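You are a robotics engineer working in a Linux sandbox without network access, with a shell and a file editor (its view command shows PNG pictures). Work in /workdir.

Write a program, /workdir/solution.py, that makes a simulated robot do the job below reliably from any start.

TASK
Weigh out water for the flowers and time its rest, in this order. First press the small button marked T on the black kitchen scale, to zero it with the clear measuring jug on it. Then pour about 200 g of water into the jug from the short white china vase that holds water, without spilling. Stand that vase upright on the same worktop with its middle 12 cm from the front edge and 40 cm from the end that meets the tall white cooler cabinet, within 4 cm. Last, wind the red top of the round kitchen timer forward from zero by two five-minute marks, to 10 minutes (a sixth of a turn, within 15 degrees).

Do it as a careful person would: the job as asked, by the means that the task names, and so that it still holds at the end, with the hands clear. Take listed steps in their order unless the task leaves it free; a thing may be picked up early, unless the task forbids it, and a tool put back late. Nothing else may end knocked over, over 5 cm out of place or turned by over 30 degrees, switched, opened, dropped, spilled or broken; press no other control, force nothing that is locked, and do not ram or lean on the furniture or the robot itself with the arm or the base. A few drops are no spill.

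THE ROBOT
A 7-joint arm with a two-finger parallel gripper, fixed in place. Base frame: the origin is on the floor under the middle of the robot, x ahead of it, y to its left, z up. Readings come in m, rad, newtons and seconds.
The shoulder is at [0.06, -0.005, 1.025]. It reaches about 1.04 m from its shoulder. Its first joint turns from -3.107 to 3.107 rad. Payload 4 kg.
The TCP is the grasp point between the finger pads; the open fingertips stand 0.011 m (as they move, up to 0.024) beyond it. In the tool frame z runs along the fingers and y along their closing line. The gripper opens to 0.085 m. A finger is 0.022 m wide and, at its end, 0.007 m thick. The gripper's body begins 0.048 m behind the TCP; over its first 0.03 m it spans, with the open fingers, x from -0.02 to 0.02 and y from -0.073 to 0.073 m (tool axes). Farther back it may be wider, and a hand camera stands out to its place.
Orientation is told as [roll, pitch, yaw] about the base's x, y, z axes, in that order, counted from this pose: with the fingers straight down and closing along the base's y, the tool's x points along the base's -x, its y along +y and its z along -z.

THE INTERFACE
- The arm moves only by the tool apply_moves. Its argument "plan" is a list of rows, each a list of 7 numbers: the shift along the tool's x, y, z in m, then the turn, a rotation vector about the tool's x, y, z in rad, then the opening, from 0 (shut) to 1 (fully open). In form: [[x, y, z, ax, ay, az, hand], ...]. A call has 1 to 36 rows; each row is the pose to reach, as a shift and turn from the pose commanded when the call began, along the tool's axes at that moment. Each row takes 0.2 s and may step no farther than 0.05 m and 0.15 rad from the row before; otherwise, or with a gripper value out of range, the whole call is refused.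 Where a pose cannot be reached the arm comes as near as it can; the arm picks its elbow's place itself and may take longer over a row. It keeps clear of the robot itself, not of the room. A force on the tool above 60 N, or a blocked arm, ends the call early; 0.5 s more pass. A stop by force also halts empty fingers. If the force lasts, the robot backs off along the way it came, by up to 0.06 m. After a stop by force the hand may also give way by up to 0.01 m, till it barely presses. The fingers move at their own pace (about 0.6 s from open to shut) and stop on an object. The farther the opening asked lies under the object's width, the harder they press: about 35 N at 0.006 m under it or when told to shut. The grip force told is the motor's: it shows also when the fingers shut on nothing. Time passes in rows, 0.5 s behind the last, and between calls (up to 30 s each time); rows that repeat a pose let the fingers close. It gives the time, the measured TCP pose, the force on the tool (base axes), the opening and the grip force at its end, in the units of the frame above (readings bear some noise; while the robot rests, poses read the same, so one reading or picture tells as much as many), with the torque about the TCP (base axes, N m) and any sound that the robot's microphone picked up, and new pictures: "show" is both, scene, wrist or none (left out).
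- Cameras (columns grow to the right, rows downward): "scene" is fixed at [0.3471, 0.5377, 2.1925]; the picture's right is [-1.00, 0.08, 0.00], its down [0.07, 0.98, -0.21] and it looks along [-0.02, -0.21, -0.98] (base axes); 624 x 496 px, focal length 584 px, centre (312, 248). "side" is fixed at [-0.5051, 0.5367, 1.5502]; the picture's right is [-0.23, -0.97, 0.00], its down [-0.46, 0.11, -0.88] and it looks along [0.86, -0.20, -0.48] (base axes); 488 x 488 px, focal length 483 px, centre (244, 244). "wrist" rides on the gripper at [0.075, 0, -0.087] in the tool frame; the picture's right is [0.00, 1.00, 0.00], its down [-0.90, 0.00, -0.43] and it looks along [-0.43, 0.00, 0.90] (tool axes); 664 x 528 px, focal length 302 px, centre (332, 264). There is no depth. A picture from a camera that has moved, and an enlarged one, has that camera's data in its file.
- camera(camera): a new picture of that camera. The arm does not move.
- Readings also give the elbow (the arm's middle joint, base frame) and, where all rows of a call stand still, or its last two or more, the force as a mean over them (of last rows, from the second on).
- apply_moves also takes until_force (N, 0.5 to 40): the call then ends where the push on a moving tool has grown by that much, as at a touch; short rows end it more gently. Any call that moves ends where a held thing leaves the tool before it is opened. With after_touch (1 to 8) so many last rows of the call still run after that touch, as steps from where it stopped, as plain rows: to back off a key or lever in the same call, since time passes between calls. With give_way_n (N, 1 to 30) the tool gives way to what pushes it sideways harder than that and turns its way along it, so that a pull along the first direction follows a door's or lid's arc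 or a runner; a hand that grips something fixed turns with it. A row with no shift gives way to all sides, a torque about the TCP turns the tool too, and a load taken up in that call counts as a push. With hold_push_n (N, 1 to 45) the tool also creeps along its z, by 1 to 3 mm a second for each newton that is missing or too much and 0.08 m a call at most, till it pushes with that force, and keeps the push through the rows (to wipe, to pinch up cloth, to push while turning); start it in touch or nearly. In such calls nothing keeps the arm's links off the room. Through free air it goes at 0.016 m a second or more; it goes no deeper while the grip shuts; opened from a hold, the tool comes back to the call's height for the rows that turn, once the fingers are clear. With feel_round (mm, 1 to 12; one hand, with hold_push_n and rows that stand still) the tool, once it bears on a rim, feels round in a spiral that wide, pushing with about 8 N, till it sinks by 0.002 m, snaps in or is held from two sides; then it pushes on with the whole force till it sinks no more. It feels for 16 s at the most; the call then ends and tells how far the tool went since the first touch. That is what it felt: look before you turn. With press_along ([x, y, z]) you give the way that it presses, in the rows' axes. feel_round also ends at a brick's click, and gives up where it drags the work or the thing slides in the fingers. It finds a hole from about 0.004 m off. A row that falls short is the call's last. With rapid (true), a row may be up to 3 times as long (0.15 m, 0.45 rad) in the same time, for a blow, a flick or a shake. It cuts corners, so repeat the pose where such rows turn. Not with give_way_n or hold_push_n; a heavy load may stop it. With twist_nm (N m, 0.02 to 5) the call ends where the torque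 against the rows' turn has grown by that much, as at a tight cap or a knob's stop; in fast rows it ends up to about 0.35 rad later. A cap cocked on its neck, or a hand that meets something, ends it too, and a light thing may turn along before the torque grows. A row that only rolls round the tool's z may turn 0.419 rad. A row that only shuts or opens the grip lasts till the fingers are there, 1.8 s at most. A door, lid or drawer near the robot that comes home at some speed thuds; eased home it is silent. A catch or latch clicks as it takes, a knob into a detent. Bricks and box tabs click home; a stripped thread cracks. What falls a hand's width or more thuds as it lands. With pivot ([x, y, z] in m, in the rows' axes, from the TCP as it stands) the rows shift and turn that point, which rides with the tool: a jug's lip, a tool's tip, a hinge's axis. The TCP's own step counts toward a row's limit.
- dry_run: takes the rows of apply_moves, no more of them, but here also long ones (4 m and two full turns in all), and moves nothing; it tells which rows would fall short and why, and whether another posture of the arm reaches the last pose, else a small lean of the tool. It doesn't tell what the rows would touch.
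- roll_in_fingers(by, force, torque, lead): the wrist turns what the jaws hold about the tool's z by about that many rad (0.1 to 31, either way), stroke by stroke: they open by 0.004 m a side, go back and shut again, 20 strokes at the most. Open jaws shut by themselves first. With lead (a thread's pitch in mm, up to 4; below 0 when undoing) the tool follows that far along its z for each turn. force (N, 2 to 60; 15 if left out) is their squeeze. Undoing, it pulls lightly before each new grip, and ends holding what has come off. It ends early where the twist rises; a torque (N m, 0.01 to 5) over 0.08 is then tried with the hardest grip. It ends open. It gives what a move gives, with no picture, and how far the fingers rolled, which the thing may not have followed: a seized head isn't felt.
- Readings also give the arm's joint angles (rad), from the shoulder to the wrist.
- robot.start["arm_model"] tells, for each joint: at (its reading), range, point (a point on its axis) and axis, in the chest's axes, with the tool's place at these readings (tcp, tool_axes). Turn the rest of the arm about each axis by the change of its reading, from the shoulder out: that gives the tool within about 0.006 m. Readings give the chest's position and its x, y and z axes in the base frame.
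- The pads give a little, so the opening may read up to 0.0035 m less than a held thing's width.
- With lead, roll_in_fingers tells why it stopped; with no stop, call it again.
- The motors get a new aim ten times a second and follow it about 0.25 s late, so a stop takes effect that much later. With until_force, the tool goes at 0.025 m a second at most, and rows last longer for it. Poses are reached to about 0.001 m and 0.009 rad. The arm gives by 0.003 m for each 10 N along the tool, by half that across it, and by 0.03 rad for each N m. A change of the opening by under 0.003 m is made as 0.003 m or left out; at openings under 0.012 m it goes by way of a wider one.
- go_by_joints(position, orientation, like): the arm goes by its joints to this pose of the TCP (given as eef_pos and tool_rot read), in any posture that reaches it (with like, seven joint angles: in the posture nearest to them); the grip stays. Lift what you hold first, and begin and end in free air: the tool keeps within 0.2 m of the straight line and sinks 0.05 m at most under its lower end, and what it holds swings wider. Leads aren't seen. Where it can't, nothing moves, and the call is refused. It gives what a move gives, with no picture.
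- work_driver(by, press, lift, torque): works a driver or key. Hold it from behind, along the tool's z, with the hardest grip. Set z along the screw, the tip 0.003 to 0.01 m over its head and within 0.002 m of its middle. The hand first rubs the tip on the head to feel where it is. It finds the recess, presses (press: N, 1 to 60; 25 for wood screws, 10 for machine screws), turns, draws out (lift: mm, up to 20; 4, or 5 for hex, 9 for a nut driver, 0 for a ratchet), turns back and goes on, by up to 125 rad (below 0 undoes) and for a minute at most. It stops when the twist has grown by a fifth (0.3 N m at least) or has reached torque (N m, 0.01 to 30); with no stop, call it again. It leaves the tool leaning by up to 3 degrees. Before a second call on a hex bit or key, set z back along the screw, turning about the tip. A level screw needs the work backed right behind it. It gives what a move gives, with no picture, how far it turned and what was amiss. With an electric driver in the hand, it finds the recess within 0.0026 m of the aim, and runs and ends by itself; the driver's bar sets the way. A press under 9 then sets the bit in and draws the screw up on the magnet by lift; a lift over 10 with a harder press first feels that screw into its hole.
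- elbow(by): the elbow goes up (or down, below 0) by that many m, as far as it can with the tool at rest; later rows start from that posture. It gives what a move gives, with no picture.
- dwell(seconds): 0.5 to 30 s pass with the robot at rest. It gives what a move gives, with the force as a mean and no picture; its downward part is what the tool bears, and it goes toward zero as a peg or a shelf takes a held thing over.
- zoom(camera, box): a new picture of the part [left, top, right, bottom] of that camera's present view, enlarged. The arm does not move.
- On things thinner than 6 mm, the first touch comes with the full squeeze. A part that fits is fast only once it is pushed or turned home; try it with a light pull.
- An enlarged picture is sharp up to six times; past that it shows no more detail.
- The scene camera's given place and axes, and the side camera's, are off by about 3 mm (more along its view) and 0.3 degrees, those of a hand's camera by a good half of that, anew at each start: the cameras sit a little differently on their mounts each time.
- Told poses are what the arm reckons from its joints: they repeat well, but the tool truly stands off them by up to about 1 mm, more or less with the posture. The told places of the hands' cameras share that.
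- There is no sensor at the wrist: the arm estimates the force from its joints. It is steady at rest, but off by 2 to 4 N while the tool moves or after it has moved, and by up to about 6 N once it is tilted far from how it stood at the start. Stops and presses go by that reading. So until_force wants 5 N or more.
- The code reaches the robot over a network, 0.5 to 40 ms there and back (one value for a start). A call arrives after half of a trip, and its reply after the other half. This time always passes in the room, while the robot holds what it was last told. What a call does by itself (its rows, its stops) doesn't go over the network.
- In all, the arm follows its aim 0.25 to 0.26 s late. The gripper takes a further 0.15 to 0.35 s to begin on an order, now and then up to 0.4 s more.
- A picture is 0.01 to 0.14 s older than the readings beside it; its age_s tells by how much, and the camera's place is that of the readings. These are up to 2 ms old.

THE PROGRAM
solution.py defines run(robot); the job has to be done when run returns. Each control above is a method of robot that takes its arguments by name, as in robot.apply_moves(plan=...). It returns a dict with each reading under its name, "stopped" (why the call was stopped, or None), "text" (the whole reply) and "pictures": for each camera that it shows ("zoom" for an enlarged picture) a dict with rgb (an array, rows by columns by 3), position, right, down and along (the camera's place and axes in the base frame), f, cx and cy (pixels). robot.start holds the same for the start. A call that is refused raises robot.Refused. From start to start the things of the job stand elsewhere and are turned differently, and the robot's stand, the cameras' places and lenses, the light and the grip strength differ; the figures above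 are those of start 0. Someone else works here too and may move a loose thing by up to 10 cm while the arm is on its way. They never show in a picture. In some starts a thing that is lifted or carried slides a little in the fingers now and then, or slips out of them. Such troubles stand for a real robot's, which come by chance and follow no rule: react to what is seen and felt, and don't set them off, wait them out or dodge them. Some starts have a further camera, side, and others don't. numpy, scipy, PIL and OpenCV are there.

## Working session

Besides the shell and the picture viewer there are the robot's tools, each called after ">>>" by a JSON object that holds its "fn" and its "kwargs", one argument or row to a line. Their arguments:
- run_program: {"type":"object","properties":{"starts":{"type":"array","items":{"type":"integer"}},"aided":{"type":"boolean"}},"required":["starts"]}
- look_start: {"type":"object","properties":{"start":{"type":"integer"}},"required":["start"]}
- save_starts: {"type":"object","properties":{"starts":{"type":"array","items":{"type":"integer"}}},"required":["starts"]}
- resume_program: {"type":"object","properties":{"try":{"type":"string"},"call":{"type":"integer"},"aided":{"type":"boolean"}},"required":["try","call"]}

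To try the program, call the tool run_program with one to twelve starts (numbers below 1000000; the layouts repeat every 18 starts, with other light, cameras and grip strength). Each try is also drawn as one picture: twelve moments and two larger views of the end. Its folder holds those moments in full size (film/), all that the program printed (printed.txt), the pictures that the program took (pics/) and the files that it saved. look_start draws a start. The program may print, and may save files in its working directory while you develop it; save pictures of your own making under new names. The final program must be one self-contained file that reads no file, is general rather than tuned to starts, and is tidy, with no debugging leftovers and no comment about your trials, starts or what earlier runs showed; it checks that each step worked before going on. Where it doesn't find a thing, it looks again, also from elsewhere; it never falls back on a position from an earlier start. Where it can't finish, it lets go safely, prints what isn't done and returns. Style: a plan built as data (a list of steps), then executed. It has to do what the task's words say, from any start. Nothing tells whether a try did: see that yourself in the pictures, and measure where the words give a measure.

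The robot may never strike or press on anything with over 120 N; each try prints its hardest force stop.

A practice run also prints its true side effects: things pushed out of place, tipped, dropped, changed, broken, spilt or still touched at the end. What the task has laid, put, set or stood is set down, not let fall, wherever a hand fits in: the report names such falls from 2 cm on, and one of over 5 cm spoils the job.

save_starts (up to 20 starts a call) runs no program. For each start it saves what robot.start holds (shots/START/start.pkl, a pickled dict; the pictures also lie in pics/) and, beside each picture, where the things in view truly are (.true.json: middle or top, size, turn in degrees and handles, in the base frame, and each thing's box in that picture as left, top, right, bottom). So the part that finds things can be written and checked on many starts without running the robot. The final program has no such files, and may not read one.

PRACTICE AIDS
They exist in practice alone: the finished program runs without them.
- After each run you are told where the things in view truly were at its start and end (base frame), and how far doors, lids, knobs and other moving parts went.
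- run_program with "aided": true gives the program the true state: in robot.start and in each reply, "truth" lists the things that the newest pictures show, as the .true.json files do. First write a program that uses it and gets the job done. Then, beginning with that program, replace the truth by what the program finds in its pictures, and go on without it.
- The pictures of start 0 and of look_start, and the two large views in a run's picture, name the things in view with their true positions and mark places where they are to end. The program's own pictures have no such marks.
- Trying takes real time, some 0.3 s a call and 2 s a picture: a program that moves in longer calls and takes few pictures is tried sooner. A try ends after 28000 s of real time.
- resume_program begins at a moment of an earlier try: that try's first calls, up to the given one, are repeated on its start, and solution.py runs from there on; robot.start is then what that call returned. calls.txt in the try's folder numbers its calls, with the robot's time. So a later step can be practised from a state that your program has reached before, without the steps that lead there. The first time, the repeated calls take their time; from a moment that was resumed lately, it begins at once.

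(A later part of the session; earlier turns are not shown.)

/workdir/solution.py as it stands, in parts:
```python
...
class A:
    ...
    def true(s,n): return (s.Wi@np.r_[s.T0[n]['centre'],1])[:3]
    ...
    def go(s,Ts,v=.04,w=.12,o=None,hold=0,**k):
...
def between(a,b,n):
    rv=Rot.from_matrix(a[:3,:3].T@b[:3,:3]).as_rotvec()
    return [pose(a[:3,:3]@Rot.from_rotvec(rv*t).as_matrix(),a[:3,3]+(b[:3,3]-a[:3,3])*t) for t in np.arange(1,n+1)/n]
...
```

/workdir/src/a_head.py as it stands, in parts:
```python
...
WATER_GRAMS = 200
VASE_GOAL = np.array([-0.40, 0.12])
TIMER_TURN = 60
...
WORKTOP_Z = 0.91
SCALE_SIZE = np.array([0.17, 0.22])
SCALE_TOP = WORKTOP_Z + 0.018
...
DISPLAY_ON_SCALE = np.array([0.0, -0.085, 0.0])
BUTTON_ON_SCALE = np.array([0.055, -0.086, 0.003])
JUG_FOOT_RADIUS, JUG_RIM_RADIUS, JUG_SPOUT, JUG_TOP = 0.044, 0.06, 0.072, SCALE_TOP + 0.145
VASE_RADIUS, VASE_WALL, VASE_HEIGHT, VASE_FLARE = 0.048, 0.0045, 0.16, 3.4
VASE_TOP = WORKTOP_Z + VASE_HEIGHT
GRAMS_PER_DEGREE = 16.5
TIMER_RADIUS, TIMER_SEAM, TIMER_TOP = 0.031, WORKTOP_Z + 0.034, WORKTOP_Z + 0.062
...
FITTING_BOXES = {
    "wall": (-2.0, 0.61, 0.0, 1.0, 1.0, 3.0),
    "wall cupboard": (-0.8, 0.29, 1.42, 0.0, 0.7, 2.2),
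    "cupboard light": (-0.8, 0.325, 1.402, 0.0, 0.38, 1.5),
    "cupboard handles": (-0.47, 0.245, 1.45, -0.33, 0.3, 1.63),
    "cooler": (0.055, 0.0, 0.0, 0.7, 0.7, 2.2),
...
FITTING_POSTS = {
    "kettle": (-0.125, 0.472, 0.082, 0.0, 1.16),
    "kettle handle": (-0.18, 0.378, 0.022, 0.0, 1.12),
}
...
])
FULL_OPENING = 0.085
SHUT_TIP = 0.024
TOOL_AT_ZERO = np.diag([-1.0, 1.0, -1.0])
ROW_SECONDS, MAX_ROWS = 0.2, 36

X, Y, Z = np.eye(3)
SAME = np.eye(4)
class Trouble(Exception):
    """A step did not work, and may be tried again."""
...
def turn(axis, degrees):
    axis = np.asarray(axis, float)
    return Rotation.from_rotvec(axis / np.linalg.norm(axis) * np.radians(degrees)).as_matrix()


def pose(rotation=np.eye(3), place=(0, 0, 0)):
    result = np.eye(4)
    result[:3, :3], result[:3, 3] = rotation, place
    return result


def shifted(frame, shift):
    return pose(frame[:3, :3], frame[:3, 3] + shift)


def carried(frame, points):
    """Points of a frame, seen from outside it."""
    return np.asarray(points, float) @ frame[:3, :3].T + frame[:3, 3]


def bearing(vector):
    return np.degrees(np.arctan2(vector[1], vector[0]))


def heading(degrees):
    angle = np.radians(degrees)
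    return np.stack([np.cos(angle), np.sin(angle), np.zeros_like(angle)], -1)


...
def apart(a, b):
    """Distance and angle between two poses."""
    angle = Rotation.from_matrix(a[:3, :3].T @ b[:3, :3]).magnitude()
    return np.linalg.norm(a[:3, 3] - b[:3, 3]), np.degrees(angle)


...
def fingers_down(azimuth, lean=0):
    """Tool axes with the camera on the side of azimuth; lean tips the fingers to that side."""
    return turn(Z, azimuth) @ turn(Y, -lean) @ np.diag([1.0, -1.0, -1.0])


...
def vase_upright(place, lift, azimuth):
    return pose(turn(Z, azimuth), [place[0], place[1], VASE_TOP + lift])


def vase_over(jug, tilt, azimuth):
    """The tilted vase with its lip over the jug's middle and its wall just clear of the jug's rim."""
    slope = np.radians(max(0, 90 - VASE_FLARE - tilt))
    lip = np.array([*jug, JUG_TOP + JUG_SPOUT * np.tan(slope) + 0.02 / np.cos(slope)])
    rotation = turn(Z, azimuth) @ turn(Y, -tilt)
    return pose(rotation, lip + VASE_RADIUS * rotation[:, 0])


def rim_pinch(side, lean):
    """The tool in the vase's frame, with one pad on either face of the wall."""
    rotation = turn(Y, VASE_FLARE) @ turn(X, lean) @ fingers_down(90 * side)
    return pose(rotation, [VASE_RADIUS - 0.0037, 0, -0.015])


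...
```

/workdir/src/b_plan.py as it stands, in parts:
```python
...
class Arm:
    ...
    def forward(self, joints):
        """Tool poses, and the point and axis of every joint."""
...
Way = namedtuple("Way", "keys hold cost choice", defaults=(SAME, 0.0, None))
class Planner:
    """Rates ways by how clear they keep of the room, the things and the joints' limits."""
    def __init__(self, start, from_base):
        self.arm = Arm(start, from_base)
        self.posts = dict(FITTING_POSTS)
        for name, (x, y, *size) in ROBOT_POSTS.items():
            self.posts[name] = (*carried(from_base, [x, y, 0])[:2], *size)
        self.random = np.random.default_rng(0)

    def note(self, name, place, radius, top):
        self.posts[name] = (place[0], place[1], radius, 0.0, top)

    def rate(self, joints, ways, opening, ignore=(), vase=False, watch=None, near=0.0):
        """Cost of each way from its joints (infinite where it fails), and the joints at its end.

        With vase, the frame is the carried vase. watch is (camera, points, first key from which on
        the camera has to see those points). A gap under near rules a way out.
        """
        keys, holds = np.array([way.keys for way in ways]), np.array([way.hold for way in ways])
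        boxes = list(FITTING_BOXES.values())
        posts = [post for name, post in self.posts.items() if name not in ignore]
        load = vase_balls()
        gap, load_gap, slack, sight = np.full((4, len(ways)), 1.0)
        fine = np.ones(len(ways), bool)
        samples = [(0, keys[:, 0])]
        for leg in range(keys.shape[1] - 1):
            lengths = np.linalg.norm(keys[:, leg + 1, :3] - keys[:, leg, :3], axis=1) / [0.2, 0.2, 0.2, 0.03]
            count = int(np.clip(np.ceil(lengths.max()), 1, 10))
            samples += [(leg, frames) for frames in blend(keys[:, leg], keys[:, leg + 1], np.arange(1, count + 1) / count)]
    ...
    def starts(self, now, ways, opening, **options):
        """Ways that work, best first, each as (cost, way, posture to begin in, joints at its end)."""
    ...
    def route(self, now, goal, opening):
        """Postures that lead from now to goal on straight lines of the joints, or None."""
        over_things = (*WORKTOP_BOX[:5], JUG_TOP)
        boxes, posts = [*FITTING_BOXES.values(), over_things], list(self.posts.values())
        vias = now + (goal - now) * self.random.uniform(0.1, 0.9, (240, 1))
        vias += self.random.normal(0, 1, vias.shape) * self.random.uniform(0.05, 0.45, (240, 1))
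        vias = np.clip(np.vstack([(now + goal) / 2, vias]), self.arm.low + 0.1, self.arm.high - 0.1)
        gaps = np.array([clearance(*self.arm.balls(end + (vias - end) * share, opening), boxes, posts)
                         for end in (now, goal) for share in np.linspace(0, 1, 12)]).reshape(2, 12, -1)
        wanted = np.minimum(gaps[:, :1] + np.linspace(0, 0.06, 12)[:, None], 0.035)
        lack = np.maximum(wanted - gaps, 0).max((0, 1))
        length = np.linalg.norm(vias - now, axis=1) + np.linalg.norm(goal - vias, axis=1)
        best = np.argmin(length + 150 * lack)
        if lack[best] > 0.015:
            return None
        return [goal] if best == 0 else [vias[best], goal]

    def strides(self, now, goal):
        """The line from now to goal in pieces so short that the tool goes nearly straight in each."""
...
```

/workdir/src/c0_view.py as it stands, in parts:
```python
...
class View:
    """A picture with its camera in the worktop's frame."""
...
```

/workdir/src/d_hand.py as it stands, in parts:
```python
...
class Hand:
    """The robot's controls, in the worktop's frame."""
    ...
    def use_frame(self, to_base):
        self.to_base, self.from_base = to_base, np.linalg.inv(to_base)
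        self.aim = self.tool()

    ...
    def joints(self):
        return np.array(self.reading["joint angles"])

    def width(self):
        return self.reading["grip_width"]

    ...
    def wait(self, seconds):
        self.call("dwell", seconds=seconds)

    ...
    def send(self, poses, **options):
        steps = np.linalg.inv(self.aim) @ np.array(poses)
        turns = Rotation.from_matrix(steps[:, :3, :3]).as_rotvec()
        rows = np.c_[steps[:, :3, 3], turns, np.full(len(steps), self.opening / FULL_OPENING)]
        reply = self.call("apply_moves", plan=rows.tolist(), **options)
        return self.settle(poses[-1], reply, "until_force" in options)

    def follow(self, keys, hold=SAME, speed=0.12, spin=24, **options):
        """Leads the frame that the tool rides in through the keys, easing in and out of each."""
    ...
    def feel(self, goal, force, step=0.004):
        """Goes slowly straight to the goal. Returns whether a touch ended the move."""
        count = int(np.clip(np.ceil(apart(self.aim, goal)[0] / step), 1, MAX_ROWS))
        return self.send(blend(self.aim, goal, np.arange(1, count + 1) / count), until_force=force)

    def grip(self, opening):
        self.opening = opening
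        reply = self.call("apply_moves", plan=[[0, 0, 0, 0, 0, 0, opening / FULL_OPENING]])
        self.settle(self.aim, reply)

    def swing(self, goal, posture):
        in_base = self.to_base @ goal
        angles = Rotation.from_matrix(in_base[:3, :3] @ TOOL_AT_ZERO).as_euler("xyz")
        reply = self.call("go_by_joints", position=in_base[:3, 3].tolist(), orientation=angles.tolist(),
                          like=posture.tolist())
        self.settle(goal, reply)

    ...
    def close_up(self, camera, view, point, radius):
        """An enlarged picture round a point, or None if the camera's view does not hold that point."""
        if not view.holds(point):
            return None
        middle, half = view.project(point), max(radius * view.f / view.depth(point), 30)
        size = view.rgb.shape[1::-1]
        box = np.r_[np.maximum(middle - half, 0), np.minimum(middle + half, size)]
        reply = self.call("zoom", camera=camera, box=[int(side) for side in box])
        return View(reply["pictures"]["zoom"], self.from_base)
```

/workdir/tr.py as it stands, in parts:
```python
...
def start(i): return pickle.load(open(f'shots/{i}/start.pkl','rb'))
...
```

```bash
cd /workdir; python3 - <<'E'
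s=open('src/b_plan.py').read()
s=s.replace("""        self.posts = dict(FITTING_POSTS)
""","""        self.boxes, self.posts = dict(FITTING_BOXES), dict(FITTING_POSTS)
""")
s=s.replace("""        boxes = list(FITTING_BOXES.values())
""","""        boxes = [box for name, box in self.boxes.items() if name not in ignore]
""")
s=s.replace("[*FITTING_BOXES.values(), over_things]","[*self.boxes.values(), over_things]")
open('src/b_plan.py','w').write(s)
s=open('src/d_hand.py').read()
s=s.replace("size = view.rgb.shape[1::-1]\n        box = np.r_[np.maximum(middle - half, 0), np.minimum(middle + half, size)]","box = np.r_[np.maximum(middle - half, 0), np.minimum(middle + half, view.size)]")
open('src/d_hand.py','w').write(s)
s=open('src/a_head.py').read()
s=s.replace("FULL_OPENING = 0.085\n","CAMERA_PLACE = np.array([0.075, 0, -0.087])\nCAMERA_AXES = np.array([[0, 1, 0], [-0.9, 0, -0.43], [-0.43, 0, 0.9]])\nFULL_OPENING = 0.085\nRIM_OPENING = 0.0425\n")
s=s.replace("ROW_SECONDS, MAX_ROWS = 0.2, 36\n","ROW_SECONDS, MAX_ROWS = 0.2, 36\nHOVER_Z = 1.125\n")
open('src/a_head.py','w').write(s)
E
cat > src/b2_ways.py <<'E'
def hovering(tool):
    return shifted(tool, max(0, HOVER_Z - tool[2, 3]) * Z)


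def look_ways(points, eyes):
    """Poses in which the hand's camera, at one of the eyes, sees all the points past the fingers."""
    ways = []
    for eye, azimuth, lean in product(eyes, range(0, 360, 30), (-20, 0, 20, 40)):
        rotation = fingers_down(azimuth, lean)
        right, down, along = CAMERA_AXES @ ((np.reshape(points, (-1, 3)) - eye) @ rotation).T
        off_middle = np.maximum(abs(right) / 0.9, abs(down + 0.3 * along) / 0.47) / np.maximum(along, 1e-3)
        if off_middle.max() < 1:
            ways.append(Way([hovering(pose(rotation, eye - rotation @ CAMERA_PLACE))], cost=off_middle.max()))
    return ways


def press_keys(scale, azimuth, slant):
    """Shut fingertips over the button, just above it and pushed in, with the hand leaning away from the jug."""
    rotation = scale[:3, :3] @ turn(X, slant) @ fingers_down(azimuth)
    on_button = pose(rotation, carried(scale, BUTTON_ON_SCALE) - SHUT_TIP * rotation[:, 2])
    above = shifted(on_button, 0.012 * Z)
    return [hovering(shifted(above, -0.07 * rotation[:, 2])), above, shifted(on_button, -0.007 * Z)]


def press_ways(scale):
    return [Way(press_keys(scale, *choice)[:2], cost=0.03 * abs(choice[1] - 15), choice=choice)
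            for choice in product((0, 30, 150, 180, 210, 330), (10, 15, 25))]


def fetch_ways(vase, staging):
    """From over the vase down to its rim, and with the vase low over the worktop to the staging place."""
    ways = []
    for azimuth, side, lean, lift in product(range(-120, 121, 30), (1, -1), (0, -20, 20), (0.018, 0.085)):
        keys = [vase_upright(vase, height, azimuth) for height in (0.07, 0, lift)] + [vase_upright(staging, lift, 0)]
        cost = 0.002 * abs(azimuth) + 0.08 * abs(lean) + 20 * lift
        ways.append(Way(keys, rim_pinch(side, lean), cost, azimuth))
    return ways


def pour_ways(jug, staged, hold):
    """From the staging place tilted to beside the jug, sideways over it, and on to the steepest tilt."""
    ways = []
    for entry, azimuth, tilt in product((0, 15, 30), (-30, -15, 0, 15, 30), (40, 46, 52)):
        over = vase_over(jug, tilt, entry)
        keys = [staged, shifted(over, 0.135 * heading(entry - 90)), over]
        keys += [vase_over(jug, angle, azimuth) for angle in (tilt, 60, 73, 86)]
        cost = 0.06 * (tilt - 40) + 0.008 * abs(azimuth - entry) + 0.004 * entry
        ways.append(Way(keys, hold, cost, (tilt, azimuth)))
    return ways


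def dial_keys(timer, azimuth, lean, angle):
    """Down to the timer's dial, clockwise round with it by the angle, and up again."""
    grips = []
    for share in (0.5, 0, -0.5):
        rotation = fingers_down(azimuth + share * angle, lean)
        grips.append(pose(rotation, [*timer, TIMER_TOP - 0.011] - 0.008 * rotation[:, 2]))
    before, after = (shifted(grip, -0.05 * grip[:3, 2]) for grip in (grips[0], grips[-1]))
    return [hovering(before), before, *grips, after, hovering(after)]


def dial_ways(timer, angle):
    return [Way(dial_keys(timer, *choice, angle), cost=0.02 * choice[1], choice=choice)
            for choice in product(range(0, 360, 15), (0, 15, 30, 45))]


E
cat > src/e_job.py <<'E'
# ---------------------------------------------------------------- the job

class Job:
    """The steps of the job, and what is known about the things."""

    def __init__(self, robot):
        self.start = robot.start
        self.hand = Hand(robot)
        self.planner = None
        self.fixed = {}
        self.scale = self.jug = self.vase = self.timer = None
        self.hold = None
        self.trail = []
        self.grams = 0
        self.wound = 0

    # ---- getting about and looking

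    def travel(self, options):
        """Takes the arm to the beginning of the best way that it can get to, and returns that way."""
        hand, planner = self.hand, self.planner
        for _, way, posture, _ in options[:8]:
            route = planner.route(hand.joints(), posture, hand.opening)
            if route is None:
                continue
            stops = np.vstack([planner.strides(a, b) for a, b in zip([hand.joints()] + route, route)])
            tools = [*planner.arm.forward(stops)[0][:-1], way.keys[0] @ way.hold]
            for tool, stop in zip(tools, stops):
                hand.swing(tool, stop)
            return way
        raise Trouble("there is no clear way for the arm")

    def approach(self, ways, **options):
        return self.travel(self.planner.starts(self.hand.joints(), ways, self.hand.opening, **options) if ways else [])

    def look_at(self, points, eyes):
        self.approach(look_ways(points, eyes))
        return self.hand.view("wrist")

    def views(self):
        """Pictures of the worktop: from the fixed cameras, then from the hand at one place after another."""
        for camera in self.fixed:
            yield self.hand.view(camera)
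        for x in (-0.55, -0.7, -0.35):
            yield self.look_at([x, 0.27, WORKTOP_Z], [[x + shift, 0.08, 1.3] for shift in (-0.05, 0, 0.05)])

    def seek(self, name, find):
        for view in self.views():
            place = find(view)
            if place is not None:
                return place
        raise Trouble(f"the {name} is not to be seen")

    def note_scale(self, scale):
        self.scale = scale
        corners = carried(scale, [[x * SCALE_SIZE[0] / 2, y * SCALE_SIZE[1] / 2, 0] for x in (-1, 1) for y in (-1, 1)])
        self.planner.boxes["scale"] = (*corners.min(0)[:2], 0, *corners.max(0))

    def note_jug(self, place):
        self.jug, spout = place, self.scale[:2, 0]
        self.planner.note("jug", place, JUG_RIM_RADIUS, JUG_TOP)
        self.planner.note("jug spout", place + (JUG_SPOUT - 0.012) * spout, 0.012, JUG_TOP)
        self.planner.note("jug handle", place - 0.085 * spout, 0.018, JUG_TOP - 0.01)

    def note_vase(self, place):
        self.vase = place
        self.planner.note("vase", place, VASE_RADIUS, VASE_TOP)

    def note_timer(self, place):
        self.timer = place
        self.planner.note("timer", place, TIMER_RADIUS, TIMER_TOP)

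    def note_surroundings(self, view):
        """Takes in the things that the arm or the vase might run into."""
        timer = find_timer(view)
        if timer is not None:
            self.note_timer(timer)
        for name, place, radius, top in find_clutter(view):
            self.planner.note(name, place, radius, top)

    def take_corner(self, view, scale):
        """Puts the frame at the worktop's corner. Returns whether that corner is seen."""
        corner = find_corner(view, scale)
        if corner is None:
            return False
        self.hand.use_frame(self.hand.to_base @ corner)
        self.planner = Planner(self.start, self.hand.from_base)
        self.fixed = {camera: View(picture, self.hand.from_base)
                      for camera, picture in self.start["pictures"].items() if camera != "wrist"}
        self.note_scale(np.linalg.inv(corner) @ scale)
        self.note_jug(self.scale[:2, 3])
        return True

    def look_at_scale(self):
        """Finds the scale from close by. Returns the picture and the scale's pose."""
        for shift in ([0, -0.09], [-0.08, -0.12], [-0.14, -0.03]):
            points = carried(self.scale, [BUTTON_ON_SCALE, [0, 0.08, 0], [-0.08, -0.09, 0]])
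            view = self.look_at(points, [[*(self.scale[:2, 3] + shift), 1.26]])
            scale = find_scale(view, self.scale)
            if scale is not None:
                return view, scale
        raise Trouble("the scale is not to be seen from close by")

    def weigh(self):
        """What the display shows to any camera, or None."""
        display = carried(self.scale, DISPLAY_ON_SCALE)
        for camera in [*self.fixed, "wrist"]:
            view = self.hand.close_up(camera, self.fixed.get(camera) or self.hand.view(camera), display, 0.06)
            grams = read_display(view, self.scale) if view else None
            if grams is not None:
                return grams
        return None

    # ---- handling the vase

    def carry(self, keys, **pace):
        self.hand.follow(keys, self.hold, **{"speed": 0.08, "spin": 14, **pace})
        if self.hand.width() < 0.002:
            self.hold = None
            raise Trouble("the vase has left the fingers")

    def best_pours(self, joints, fetches):
        """For each fetch, ended at its joints, the best way to pour and its cost."""
        pours = [pour_ways(self.jug, fetch.keys[-1], fetch.hold) for fetch in fetches]
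        corners = [DISPLAY_ON_SCALE + [x * 0.027, y * 0.01, 0] for x in (-1, 1) for y in (-1, 1)]
        watch = (self.fixed["scene"].eye, carried(self.scale, corners), 4)
        costs, _ = self.planner.rate(np.repeat(joints, len(pours[0]), 0), sum(pours, []), 0.006,
                                     ignore=["vase"], vase=True, watch=watch)
        return [(row.min(), ways[row.argmin()]) for row, ways in zip(costs.reshape(len(pours), -1), pours)]

    def fetch_options(self, destination, to_pour):
        options = self.planner.starts(self.hand.joints(), fetch_ways(self.vase, destination), RIM_OPENING,
                                      ignore=["vase"], vase=True)
        if not to_pour or not options:
            return options
        kinds = {}
        for option in options:
            kinds.setdefault((option[1].hold.tobytes(), *np.round(option[3][[2, 6]] / 0.4)), option)
        options = list(kinds.values())[:24]
        pours = self.best_pours([option[3] for option in options], [option[1] for option in options])
        options = [(cost + more, *rest) for (cost, *rest), (more, _) in zip(options, pours) if np.isfinite(more)]
        return sorted(options, key=lambda option: option[0])

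    def take_vase(self, destination, to_pour=False):
        """Pinches the vase's rim and carries it upright to the destination. Returns the way taken."""
        hand = self.hand
        self.note_vase(self.seek("vase", find_vase))
        hand.grip(RIM_OPENING)
        for _ in range(4):
            planned = self.vase
            way = self.travel(self.fetch_options(destination, to_pour))
            view = hand.view("wrist")
            self.note_surroundings(view)
            self.note_vase(self.seek_near("vase", find_vase, view, planned))
            if np.linalg.norm(self.vase - planned) < 0.02:
                break
        else:
            raise Trouble("the vase does not stay put")
        hand.follow([vase_upright(self.vase, 0.05, way.choice)], way.hold)
        seen = find_vase(hand.view("wrist"), self.vase)
        if seen is None or np.linalg.norm(seen - self.vase) > 0.006:
            raise Trouble("the vase has moved")
        self.note_vase(seen)
        standing = vase_upright(seen, 0, way.choice)
        if hand.feel(standing @ way.hold, 7):
            raise Trouble("the fingers met something on the way to the vase's rim")
        hand.grip(0.013)
        hand.grip(0)
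        if not 0.002 < hand.width() < 0.014:
            raise Trouble("the fingers missed the vase's wall")
        self.hold, self.trail = way.hold, []
        self.carry([shifted(standing, (way.keys[2][2, 3] - VASE_TOP) * Z)], speed=0.03)
        self.carry(way.keys[3:])
        return way

    def seek_near(self, name, find, view, near):
        place = find(view, near)
        return self.seek(name, find) if place is None else place

    def back_from_jug(self):
        while self.trail:
            self.carry(self.trail[-1:])
            self.trail.pop()

    def set_down(self):
        """Lowers the vase until the worktop bears it, and lets go."""
        hand = self.hand
        frame = hand.aim @ np.linalg.inv(self.hold)
        place, azimuth = frame[:2, 3], bearing(frame[:, 0])
        self.carry([vase_upright(place, 0.018, azimuth)])
        if not hand.feel(vase_upright(place, -0.012, azimuth) @ self.hold, 5, step=0.002):
            raise Trouble("the vase did not touch down")
        hand.grip(0.013)
        hand.grip(RIM_OPENING)
        self.hold = None
        self.note_vase(place)
        hand.follow([hovering(shifted(hand.aim, 0.06 * Z))], speed=0.06)

    def free_spot(self):
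        """The goal, or a spot close to it if the timer stands in the way."""
        if self.timer is None:
            return VASE_GOAL
        away = VASE_GOAL - self.timer
        distance = np.linalg.norm(away) + 1e-6
        return VASE_GOAL + away / distance * np.clip(VASE_RADIUS + TIMER_RADIUS + 0.01 - distance, 0, 0.025)

    def weigh_while_pouring(self, tilted):
        """Reads the display; backs the vase off for that as far as needed, and returns to the tilted pose."""
        self.hand.wait(2.0)
        grams, passed = self.weigh(), [tilted]
        while grams is None and self.trail:
            self.carry(self.trail[-1:])
            passed.append(self.trail.pop())
            grams = self.weigh() if len(self.trail) < 2 else None
        if grams is None:
            raise Trouble("the display can't be read")
        for key in passed[:0:-1]:
            self.carry([key])
            self.trail.append(key)
        return grams

    # ---- the steps

    def survey(self):
        """Finds the scale and the worktop's corner, first from afar and then from close by."""
        hand = self.hand
        for attempt in range(3):
            if self.planner:
                break
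            if attempt:
                inward = np.r_[np.subtract(self.start["chest position"][:2], hand.aim[:2, 3]), 0]
                hand.follow([shifted(hand.aim, 0.13 * inward + 0.03 * Z)])
            for camera in self.start["pictures"]:
                view = hand.view(camera)
                scale = find_scale(view)
                if scale is not None and self.take_corner(view, scale):
                    break
        if not self.planner:
            raise Trouble("the scale on its worktop is not to be seen")
        if not self.take_corner(*self.look_at_scale()):
            raise Trouble("the worktop's corner is not to be seen")
        self.note_surroundings(hand.view("scene"))

    def zero_scale(self):
        hand = self.hand
        hand.grip(0)
        way = self.approach(press_ways(self.scale), ignore=["scale"])
        scale = find_scale(hand.view("wrist"), self.scale)
        if scale is None or apart(scale, self.scale)[0] > 0.01:
            self.note_scale(self.look_at_scale()[1])
            raise Trouble("the scale has moved")
        over, above, pressed = press_keys(self.scale, *way.choice)
        hand.follow([above])
        touched = hand.feel(pressed, 6, step=0.002)
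        hand.follow([above, over])
        view, scale = self.look_at_scale()
        self.note_scale(scale)
        jug = find_jug(view, scale)
        if jug is None:
            raise Trouble("the jug is not to be seen on the scale")
        self.note_jug(jug)
        if not touched or self.weigh() != 0:
            raise Trouble("the scale does not show zero")

    def pour(self):
        """Tilts the vase over the jug bit by bit, and reads the scale in between."""
        fetch = self.take_vase(np.array([self.jug[0] - 0.21, 0.09]), to_pour=True)
        (cost, way), = self.best_pours([self.hand.joints()], [fetch])
        if not np.isfinite(cost):
            raise Trouble("there is no clear way to the jug")
        self.trail = [way.keys[0]]
        for key in way.keys[1:4]:
            self.carry([key])
            self.trail.append(key)
        tilt, azimuth = way.choice
        while True:
            self.grams = self.weigh_while_pouring(vase_over(self.jug, tilt, azimuth))
            lacking = WATER_GRAMS - self.grams
            if lacking <= 4:
                break
            if tilt > 92:
                raise Trouble("the vase is empty")
            tilt += np.clip(0.9 * lacking / GRAMS_PER_DEGREE, 0.3, 6)
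            self.carry([vase_over(self.jug, tilt, azimuth)], spin=3.5)
        self.back_from_jug()
        self.grams = self.weigh() or self.grams
        print(f"The scale shows {self.grams} g.")

    def stand_vase(self):
        spot = self.free_spot()
        if self.hold is None:
            self.take_vase(spot)
        frame = self.hand.aim @ np.linalg.inv(self.hold)
        ways = [Way([frame, vase_upright(spot, frame[2, 3] - VASE_TOP, azimuth), vase_upright(spot, 0, azimuth)],
                    self.hold, 0.004 * abs(azimuth)) for azimuth in range(-60, 61, 20)]
        costs, _ = self.planner.rate(np.tile(self.hand.joints(), (len(ways), 1)), ways, RIM_OPENING,
                                     ignore=["vase"], vase=True)
        if not np.isfinite(costs.min()):
            raise Trouble("there is no clear way to the vase's place")
        self.carry(ways[costs.argmin()].keys[1:2])
        self.set_down()
        self.note_vase(self.seek_near("vase", find_vase, self.hand.view("wrist"), spot))
        miss = np.linalg.norm(self.vase - VASE_GOAL)
        if miss > 0.03:
            raise Trouble("the vase stands off its place")
        print(f"The vase stands {100 * miss:.1f} cm from its place.")

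    def wind_timer(self):
        hand = self.hand
        self.note_timer(self.seek("timer", find_timer))
        hand.grip(FULL_OPENING)
        self.look_at([*self.timer, TIMER_SEAM], [[*(self.timer + 0.22 * heading(side)[:2]), 1.22] for side in (-120, -90, -60)])
        hand.close_up("wrist", hand.view("wrist"), np.array([*self.timer, TIMER_SEAM]), 0.06)
        angle = TIMER_TURN + 2
        for _ in range(4):
            planned = self.timer
            way = self.approach(dial_ways(planned, angle), ignore=["timer"])
            view = hand.view("wrist")
            self.note_surroundings(view)
            self.note_timer(self.seek_near("timer", find_timer, view, planned))
            if np.linalg.norm(self.timer - planned) < 0.02:
                break
        else:
            raise Trouble("the timer does not stay put")
        hand.follow(dial_keys(self.timer, *way.choice, angle)[1:2])
        seen = find_timer(hand.view("wrist"), self.timer)
        if seen is None or np.linalg.norm(seen - self.timer) > 0.008:
            raise Trouble("the timer has moved")
        self.note_timer(seen)
        keys = dial_keys(seen, *way.choice, angle)
        if hand.feel(keys[2], 7):
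            raise Trouble("the fingers met something on the way to the dial")
        hand.grip(2 * TIMER_RADIUS - 0.011)
        if abs(hand.width() - 2 * TIMER_RADIUS) > 0.005:
            raise Trouble("the fingers missed the dial")
        press = {"hold_push_n": 13, "press_along": (-hand.aim[2, :3]).tolist()}
        hand.send([hand.aim] * 6, **press)
        axis = pose(place=carried(hand.aim, 0.008 * Z))
        hand.follow([axis @ pose(turn(Z, -angle))], np.linalg.inv(axis) @ hand.aim, spin=18, **press)
        hand.grip(FULL_OPENING)
        hand.follow(keys[-2:])
        self.look_at([*self.timer, TIMER_SEAM], [[*(self.timer + 0.22 * heading(side)[:2]), 1.22] for side in (-120, -90, -60)])
        hand.close_up("wrist", hand.view("wrist"), np.array([*self.timer, TIMER_SEAM]), 0.06)

    def let_go(self):
        """Stands the vase down if it is held, frees the fingers and lifts the hand over the things."""
        hand = self.hand
        try:
            if self.hold is not None:
                self.back_from_jug()
                self.set_down()
            elif self.planner and hand.aim[2, 3] < HOVER_Z - 0.005:
                hand.grip(FULL_OPENING if hand.opening > RIM_OPENING else RIM_OPENING)
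                hand.follow([hovering(hand.aim)], speed=0.06)
        except Trouble as trouble:
            print(f"While letting go: {trouble}.")

    def attempt(self, step):
        for _ in range(step.tries):
            try:
                step.action(self)
                return True
            except Trouble as trouble:
                print(f"Could not {step.words}: {trouble}.")
                self.let_go()
        return False


Step = namedtuple("Step", "words action tries")

PLAN = [
    Step("find the scale on its worktop", Job.survey, 3),
    Step("zero the scale", Job.zero_scale, 4),
    Step("pour the water", Job.pour, 5),
    Step("stand the vase in its place", Job.stand_vase, 4),
    Step("wind the timer", Job.wind_timer, 5),
]


def run(robot):
    job = Job(robot)
    for number, step in enumerate(PLAN):
        if not job.attempt(step):
            print("Not done: " + "; ".join(left.words for left in PLAN[number:]) + ".")
            return
    print("The job is done.")
E
cat > dev/aid.py <<'E'


# ======== development only: truth in place of the detectors, and a log of all pictures
import pickle,time,json
LOG=[];STATE={'truth':{},'all':{},'hand':None,'n':0}
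USE_TRUTH=set('@USE@'.split(','))
_call=Hand.call
def call(self,control,**a):
    STATE['hand']=self;STATE['n']+=1
    r=_call(self,control,**a)
    if r.get('pictures') and 'truth' in r:
        tr=r['truth'];tr=tr['things'] if isinstance(tr,dict) else tr
        STATE['truth']={t['name']:t for t in tr};STATE['all'].update(STATE['truth'])
    for cam,p in (r.get('pictures') or {}).items():
        q={k:v for k,v in p.items() if k!='rgb'};q['png']=cv2.imencode('.png',np.ascontiguousarray(p['rgb']))[1]
        LOG.append(dict(n=STATE['n'],cam=a.get('camera'),kind=control,pic=q,truth=STATE['truth'],all=dict(STATE['all']),tool=self.to_base@self.tool(),to_base=self.to_base,uses=[],opening=self.opening,hold=JOB[0].hold))
    if 'eef_pos' in r:
        print('  #%d %s t=%.1f tcp'%(STATE['n'],control,r['time_s']),self.tool()[:3,3].round(3),'w',r['grip_width'],'F',np.round(r['ft_force'],1),'T',np.round(r['wrist_torque'],2),'q',np.round(r['joint angles'],2),r['stopped'] or '',[l for l in r['text'].split('\n') if 'heard' in l or 'short' in l] or '')
    return r
Hand.call=call
JOB=[None]
_init=Job.__init__
def init(self,robot):
    _init(self,robot);JOB[0]=self;STATE['hand']=self.hand
    tr=robot.start.get('truth',[]);tr=tr['things'] if isinstance(tr,dict) else tr
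    STATE['all'].update({t['name']:t for t in tr})
Job.__init__=init
def _xy(name):
    t=STATE['all'].get(name)
    return None if t is None else carried(STATE['hand'].from_base,t['centre'])[:2]
def _scale_base():
    A=STATE['all']
    if 'kitchen scale' in A:
        t=A['kitchen scale'];return pose(turn(Z,t['yaw']),[*t['centre'][:2],SCALE_TOP])
    if 'measuring jug' in A:
        t=A['measuring jug'];return pose(turn(Z,t['yaw']-180),[*t['centre'][:2],SCALE_TOP])@pose(place=[.015,-.018,0])
def t_scale(view,near=None): return STATE['hand'].from_base@_scale_base()
def t_corner(view,scale):
    if 'W' not in STATE: STATE['W']=_scale_base()@pose(place=[.15,-.16,-SCALE_TOP])
    return STATE['hand'].from_base@STATE['W']
def t_jug(view,scale): return _xy('measuring jug')+.015*scale[:2,0]
def t_vase(view,near=None): return _xy('china posy vase')
def t_timer(view,near=None): return _xy('dial')
def t_clutter(view): return [('tin',[-.39,.42],.056,1.02),('sponge',[-.59,.46],.055,.945)]
def wrap(name):
    real=globals().get('find_'+name);true=globals()['t_'+name]
    def f(view,*a):
        t=true(view,*a) if STATE['all'] else None
        g=t if name in USE_TRUTH else real(view,*a)
        LOG[-1]['uses'].append((name,a,t,g))
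        if name!='clutter':
            s=lambda v: None if v is None else (v.round(4) if v.ndim==1 else (v[:2,3].round(4),round(bearing(v[:,0]),1)))
            print('     find',name,LOG[-1]['cam'],s(g),'' if g is t else ('true',s(t)))
        elif g is not t: print('     clutter',[(c[0],np.round(c[1],3)) for c in g])
        return g
    globals()['find_'+name]=f
for _n in('scale','corner','jug','vase','timer','clutter'):wrap(_n)
_read=read_display
def read_display(view,scale):
    g=_read(view,scale);LOG[-1]['uses'].append(('display',(scale,),None,g));print('     display',LOG[-1]['cam'],g)
    v=STATE['truth'].get('china posy vase')
    return g
_travel=Job.travel
def travel(self,options):
    w=_travel(self,options);o=[o for o in options if o[1] is w][0];print('   way',w.choice,'cost %.2f'%o[0],'own %.2f'%w.cost,'of',len(options),'planned q',o[2].round(2));return w
Job.travel=travel
_bp=Job.best_pours
def best_pours(self,j,f):
    t=time.process_time();r=_bp(self,j,f);print('   pours %.1fs'%(time.process_time()-t),[(round(c,2),w.choice) for c,w in sorted(r,key=lambda x:x[0])[:3]]);return r
Job.best_pours=best_pours
_carry=Job.carry
def carry(self,keys,**k):
    try:_carry(self,keys,**k)
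    finally:
        if WATCH and k.get('spin',9)>4 or WATCH>1:
            self.hand.view('wrist');t=STATE['truth'].get('china posy vase')
            if t and self.hold is not None:
                F=self.hand.tool()@np.linalg.inv(self.hold);c=carried(np.linalg.inv(F)@self.hand.from_base,t['centre'])
                print('     in hand',(c-[0,0,-.08]).round(4),'tilt',t['tilt'],'cmd %.1f'%np.degrees(np.arccos(min(1,F[2,2]))),t['foot_top_z'])
            else: print('     vase',t)
Job.carry=carry
WATCH=@WATCH@
_run=run
def run(robot):
    try:_run(robot)
    finally: pickle.dump(dict(log=LOG,start={k:v for k,v in robot.start.items() if k!='pictures'}),open('log.pkl','wb'))
E
cat > build.sh <<'E'
#!/bin/bash
# build.sh [truth-list watch]
cd /workdir
cat src/a_head.py <(echo; echo) src/b_plan.py src/b2_ways.py src/c*.py src/d_hand.py src/e_job.py | python3 -c "
import sys,re
s=sys.stdin.read();s=re.sub(r'\n{4,}','\n\n\n',s);sys.stdout.write(s)" > final.py
cp final.py solution.py
if [ -n "$1" ]; then sed "s/@USE@/$1/; s/@WATCH@/${2:-0}/" dev/aid.py >> solution.py; fi
python3 -c "import ast;ast.parse(open('solution.py').read())"; wc -l solution.py
E
chmod +x build.sh; ./build.sh scale,corner,jug,vase,timer,clutter 1
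```

```text
1090 solution.py
```

>>> {"fn": "run_program", "kwargs": {
  "starts": [0],
  "aided": true
}}

```text
start 0: the program ran to its end; ended at 179 s after 102 calls; force stops 0; side effects: none; picture: runs/009_start0/film.png
truly, at the start (base frame, m): kitchen scale tare button middle [0.544, 0.098, 0.929], slid to -0.0 (shut 0.0, open 0.002); china posy vase middle [0.285, 0.438, 0.99], turned -177.0 degrees; measuring jug middle [0.568, 0.221, 1.0], turned 135.0 degrees; dial middle [0.211, 0.661, 0.958], turned to 0.0 degrees (shut 0.0, open 355.0); kitchen scale middle [0.566, 0.198, 0.919], turned -45.0 degrees; flower cooler door middle [0.824, -0.261, 0.956], turned to 0.0 degrees (shut 0.0, open 112.0)
truly, at the end (base frame, m): kitchen scale tare button middle [0.544, 0.098, 0.929], slid to -0.0 (shut 0.0, open 0.002); china posy vase middle [0.36, 0.346, 0.99], turned -179.0 degrees; measuring jug middle [0.568, 0.221, 1.0], turned 135.0 degrees; right sink unit worktop top [0.509, 0.464, 0.91], turned -45.0 degrees; dial middle [0.21, 0.662, 0.958], turned to 59.7 degrees (shut 0.0, open 355.0); kitchen timer middle [0.21, 0.662, 0.927], turned 73.0 degrees; teaspoon middle [0.304, 0.686, 0.917], turned 135.0 degrees
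truly, parts that move: kitchen scale tare button slides from 0 (shut) to 2 (open) mm: -0 at the start, -0 to 1.1 on the way, -0 at the end; dial turns from 0 (shut) to 355 (open) degrees: 0 at the start, 0 to 61 on the way, 59.7 at the end; flower cooler door turns from 0 (shut) to 112 (open) degrees: 0 at the start, 0 to 0 on the way, 0 at the end; kettle lid turns from 0 (shut) to 82 (open) degrees: -0 at the start, -0 to -0 on the way, -0 at the end; top sink unit drawer slides from 0 (shut) to 475 (open) mm: 0 at the start, 0 to 0 on the way, 0 at the end; second sink unit drawer slides from 0 (shut) to 475 (open) mm: 0 at the start, 0 to 0 on the way, 0 at the end; kettle switch turns from 0 (shut) to 14 (open) degrees: 0 at the start, 0 to 0 on the way, 0 at the end
-0.356  0.12   1.125] w 0.0848 F [ 1.8 -0.2 -1.3] T [-0.02  0.33 -0.28] q [ 0.33  0.42 -0.66  1.16  0.2   1.63 -0.14]  
  #82 go_by_joints t=148.7 tcp [-0.347  0.139  1.23 ] w 0.0848 F [ 1.1 -1.7 -2.1] T [0.16 0.02 0.01] q [ 0.11  0.38 -1.25  1.1   0.66  1.66 -0.4 ]  
  #83 go_by_joints t=150.4 tcp [-0.479  0.129  1.147] w 0.0848 F [ 2.5 -0.6 -0.9] T [-0.05  0.37  0.12] q [ 0.14  0.51 -1.63  1.51  0.92  1.43 -0.75]  
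  #84 go_by_joints t=152.2 tcp [-0.618  0.044  1.125] w 0.0848 F [ 1.8  0.5 -0.8] T [-0.07  0.26  0.03] q [ 0.16  0.67 -2.05  1.92  1.2   1.23 -1.12]  
   way None cost 0.69 own 0.31 of 134 planned q [ 0.2   0.72 -2.07  1.92  1.24  1.28 -1.14]
  #88 go_by_joints t=157.3 tcp [-0.703  0.222  1.125] w 0.0848 F [ 1.2 -2.6  0.7] T [ 0.16  0.22 -0.03] q [ 0.67  0.98 -1.7   1.01  1.08  1.44  0.02]  
   way (120, 30) cost 1.07 own 0.60 of 28 planned q [ 0.69  1.01 -1.76  1.01  1.15  1.48  0.01]
     find timer wrist [-0.7284  0.2364] 
     find timer wrist [-0.7284  0.2364] 
  #90 apply_moves t=159.3 tcp [-0.703  0.222  1.011] w 0.0848 F [ 0.8 -0.4  1.4] T [-0.18  0.14 -0.26] q [ 0.59  1.09 -1.61  1.31  1.16  1.2  -0.1 ]  
     find timer wrist [-0.7284  0.2364] 
  #92 apply_moves t=162.5 tcp [-0.725  0.234  0.967] w 0.0848 F [ 2.5 -0.9  1.1] T [-0.1   0.41  0.02] q [ 0.64  1.16 -1.55  1.3   1.22  1.14 -0.12]  
  #93 apply_moves t=163.8 tcp [-0.725  0.234  0.969] w 0.0615 F [ 2.3 -1.1  0.6] T [0.02 0.49 0.12] q [ 0.64  1.15 -1.55  1.3   1.22  1.14 -0.12]  
  #94 apply_moves t=165.6 tcp [-0.725  0.234  0.969] w 0.0615 F [ 2.8 -3.1 13.1] T [-0.11  0.57  0.12] q [ 0.63  1.15 -1.55  1.31  1.22  1.13 -0.12]  
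  #95 apply_moves t=170.7 tcp [-0.729  0.232  0.969] w 0.0615 F [ 3.1 -1.1 13.5] T [-0.17  0.2   0.07] q [ 1.01  0.92 -1.09  1.28  1.34  1.27 -1.41]  
  #96 apply_moves t=172.2 tcp [-0.729  0.232  0.969] w 0.0848 F [ 2.1 -1.   0. ] T [0.06 0.3  0.05] q [ 1.01  0.91 -1.09  1.28  1.33  1.26 -1.41]  
  #97 apply_moves t=174.8 tcp [-0.729  0.207  1.116] w 0.0848 F [-1.  -0.6 -2.2] T [ 0.22 -0.19 -0.03] q [ 1.08  0.77 -1.16  1.    1.19  1.53 -1.18]  
  #98 go_by_joints t=176.7 tcp [-0.656  0.192  1.179] w 0.0848 F [ 0.1  0.4 -1.5] T [ 0.04  0.06 -0.22] q [ 0.75  0.6  -1.39  1.32  1.27  1.42 -1.06]  
  #99 go_by_joints t=179.0 tcp [-0.618  0.045  1.125] w 0.0848 F [ 0.5 -0.2  0.8] T [-0.11  0.33 -0.15] q [ 0.16  0.68 -2.05  1.92  1.21  1.23 -1.11]  
   way None cost 0.66 own 0.31 of 130 planned q [ 0.2   0.72 -2.07  1.92  1.24  1.28 -1.14]
The job is done.
```

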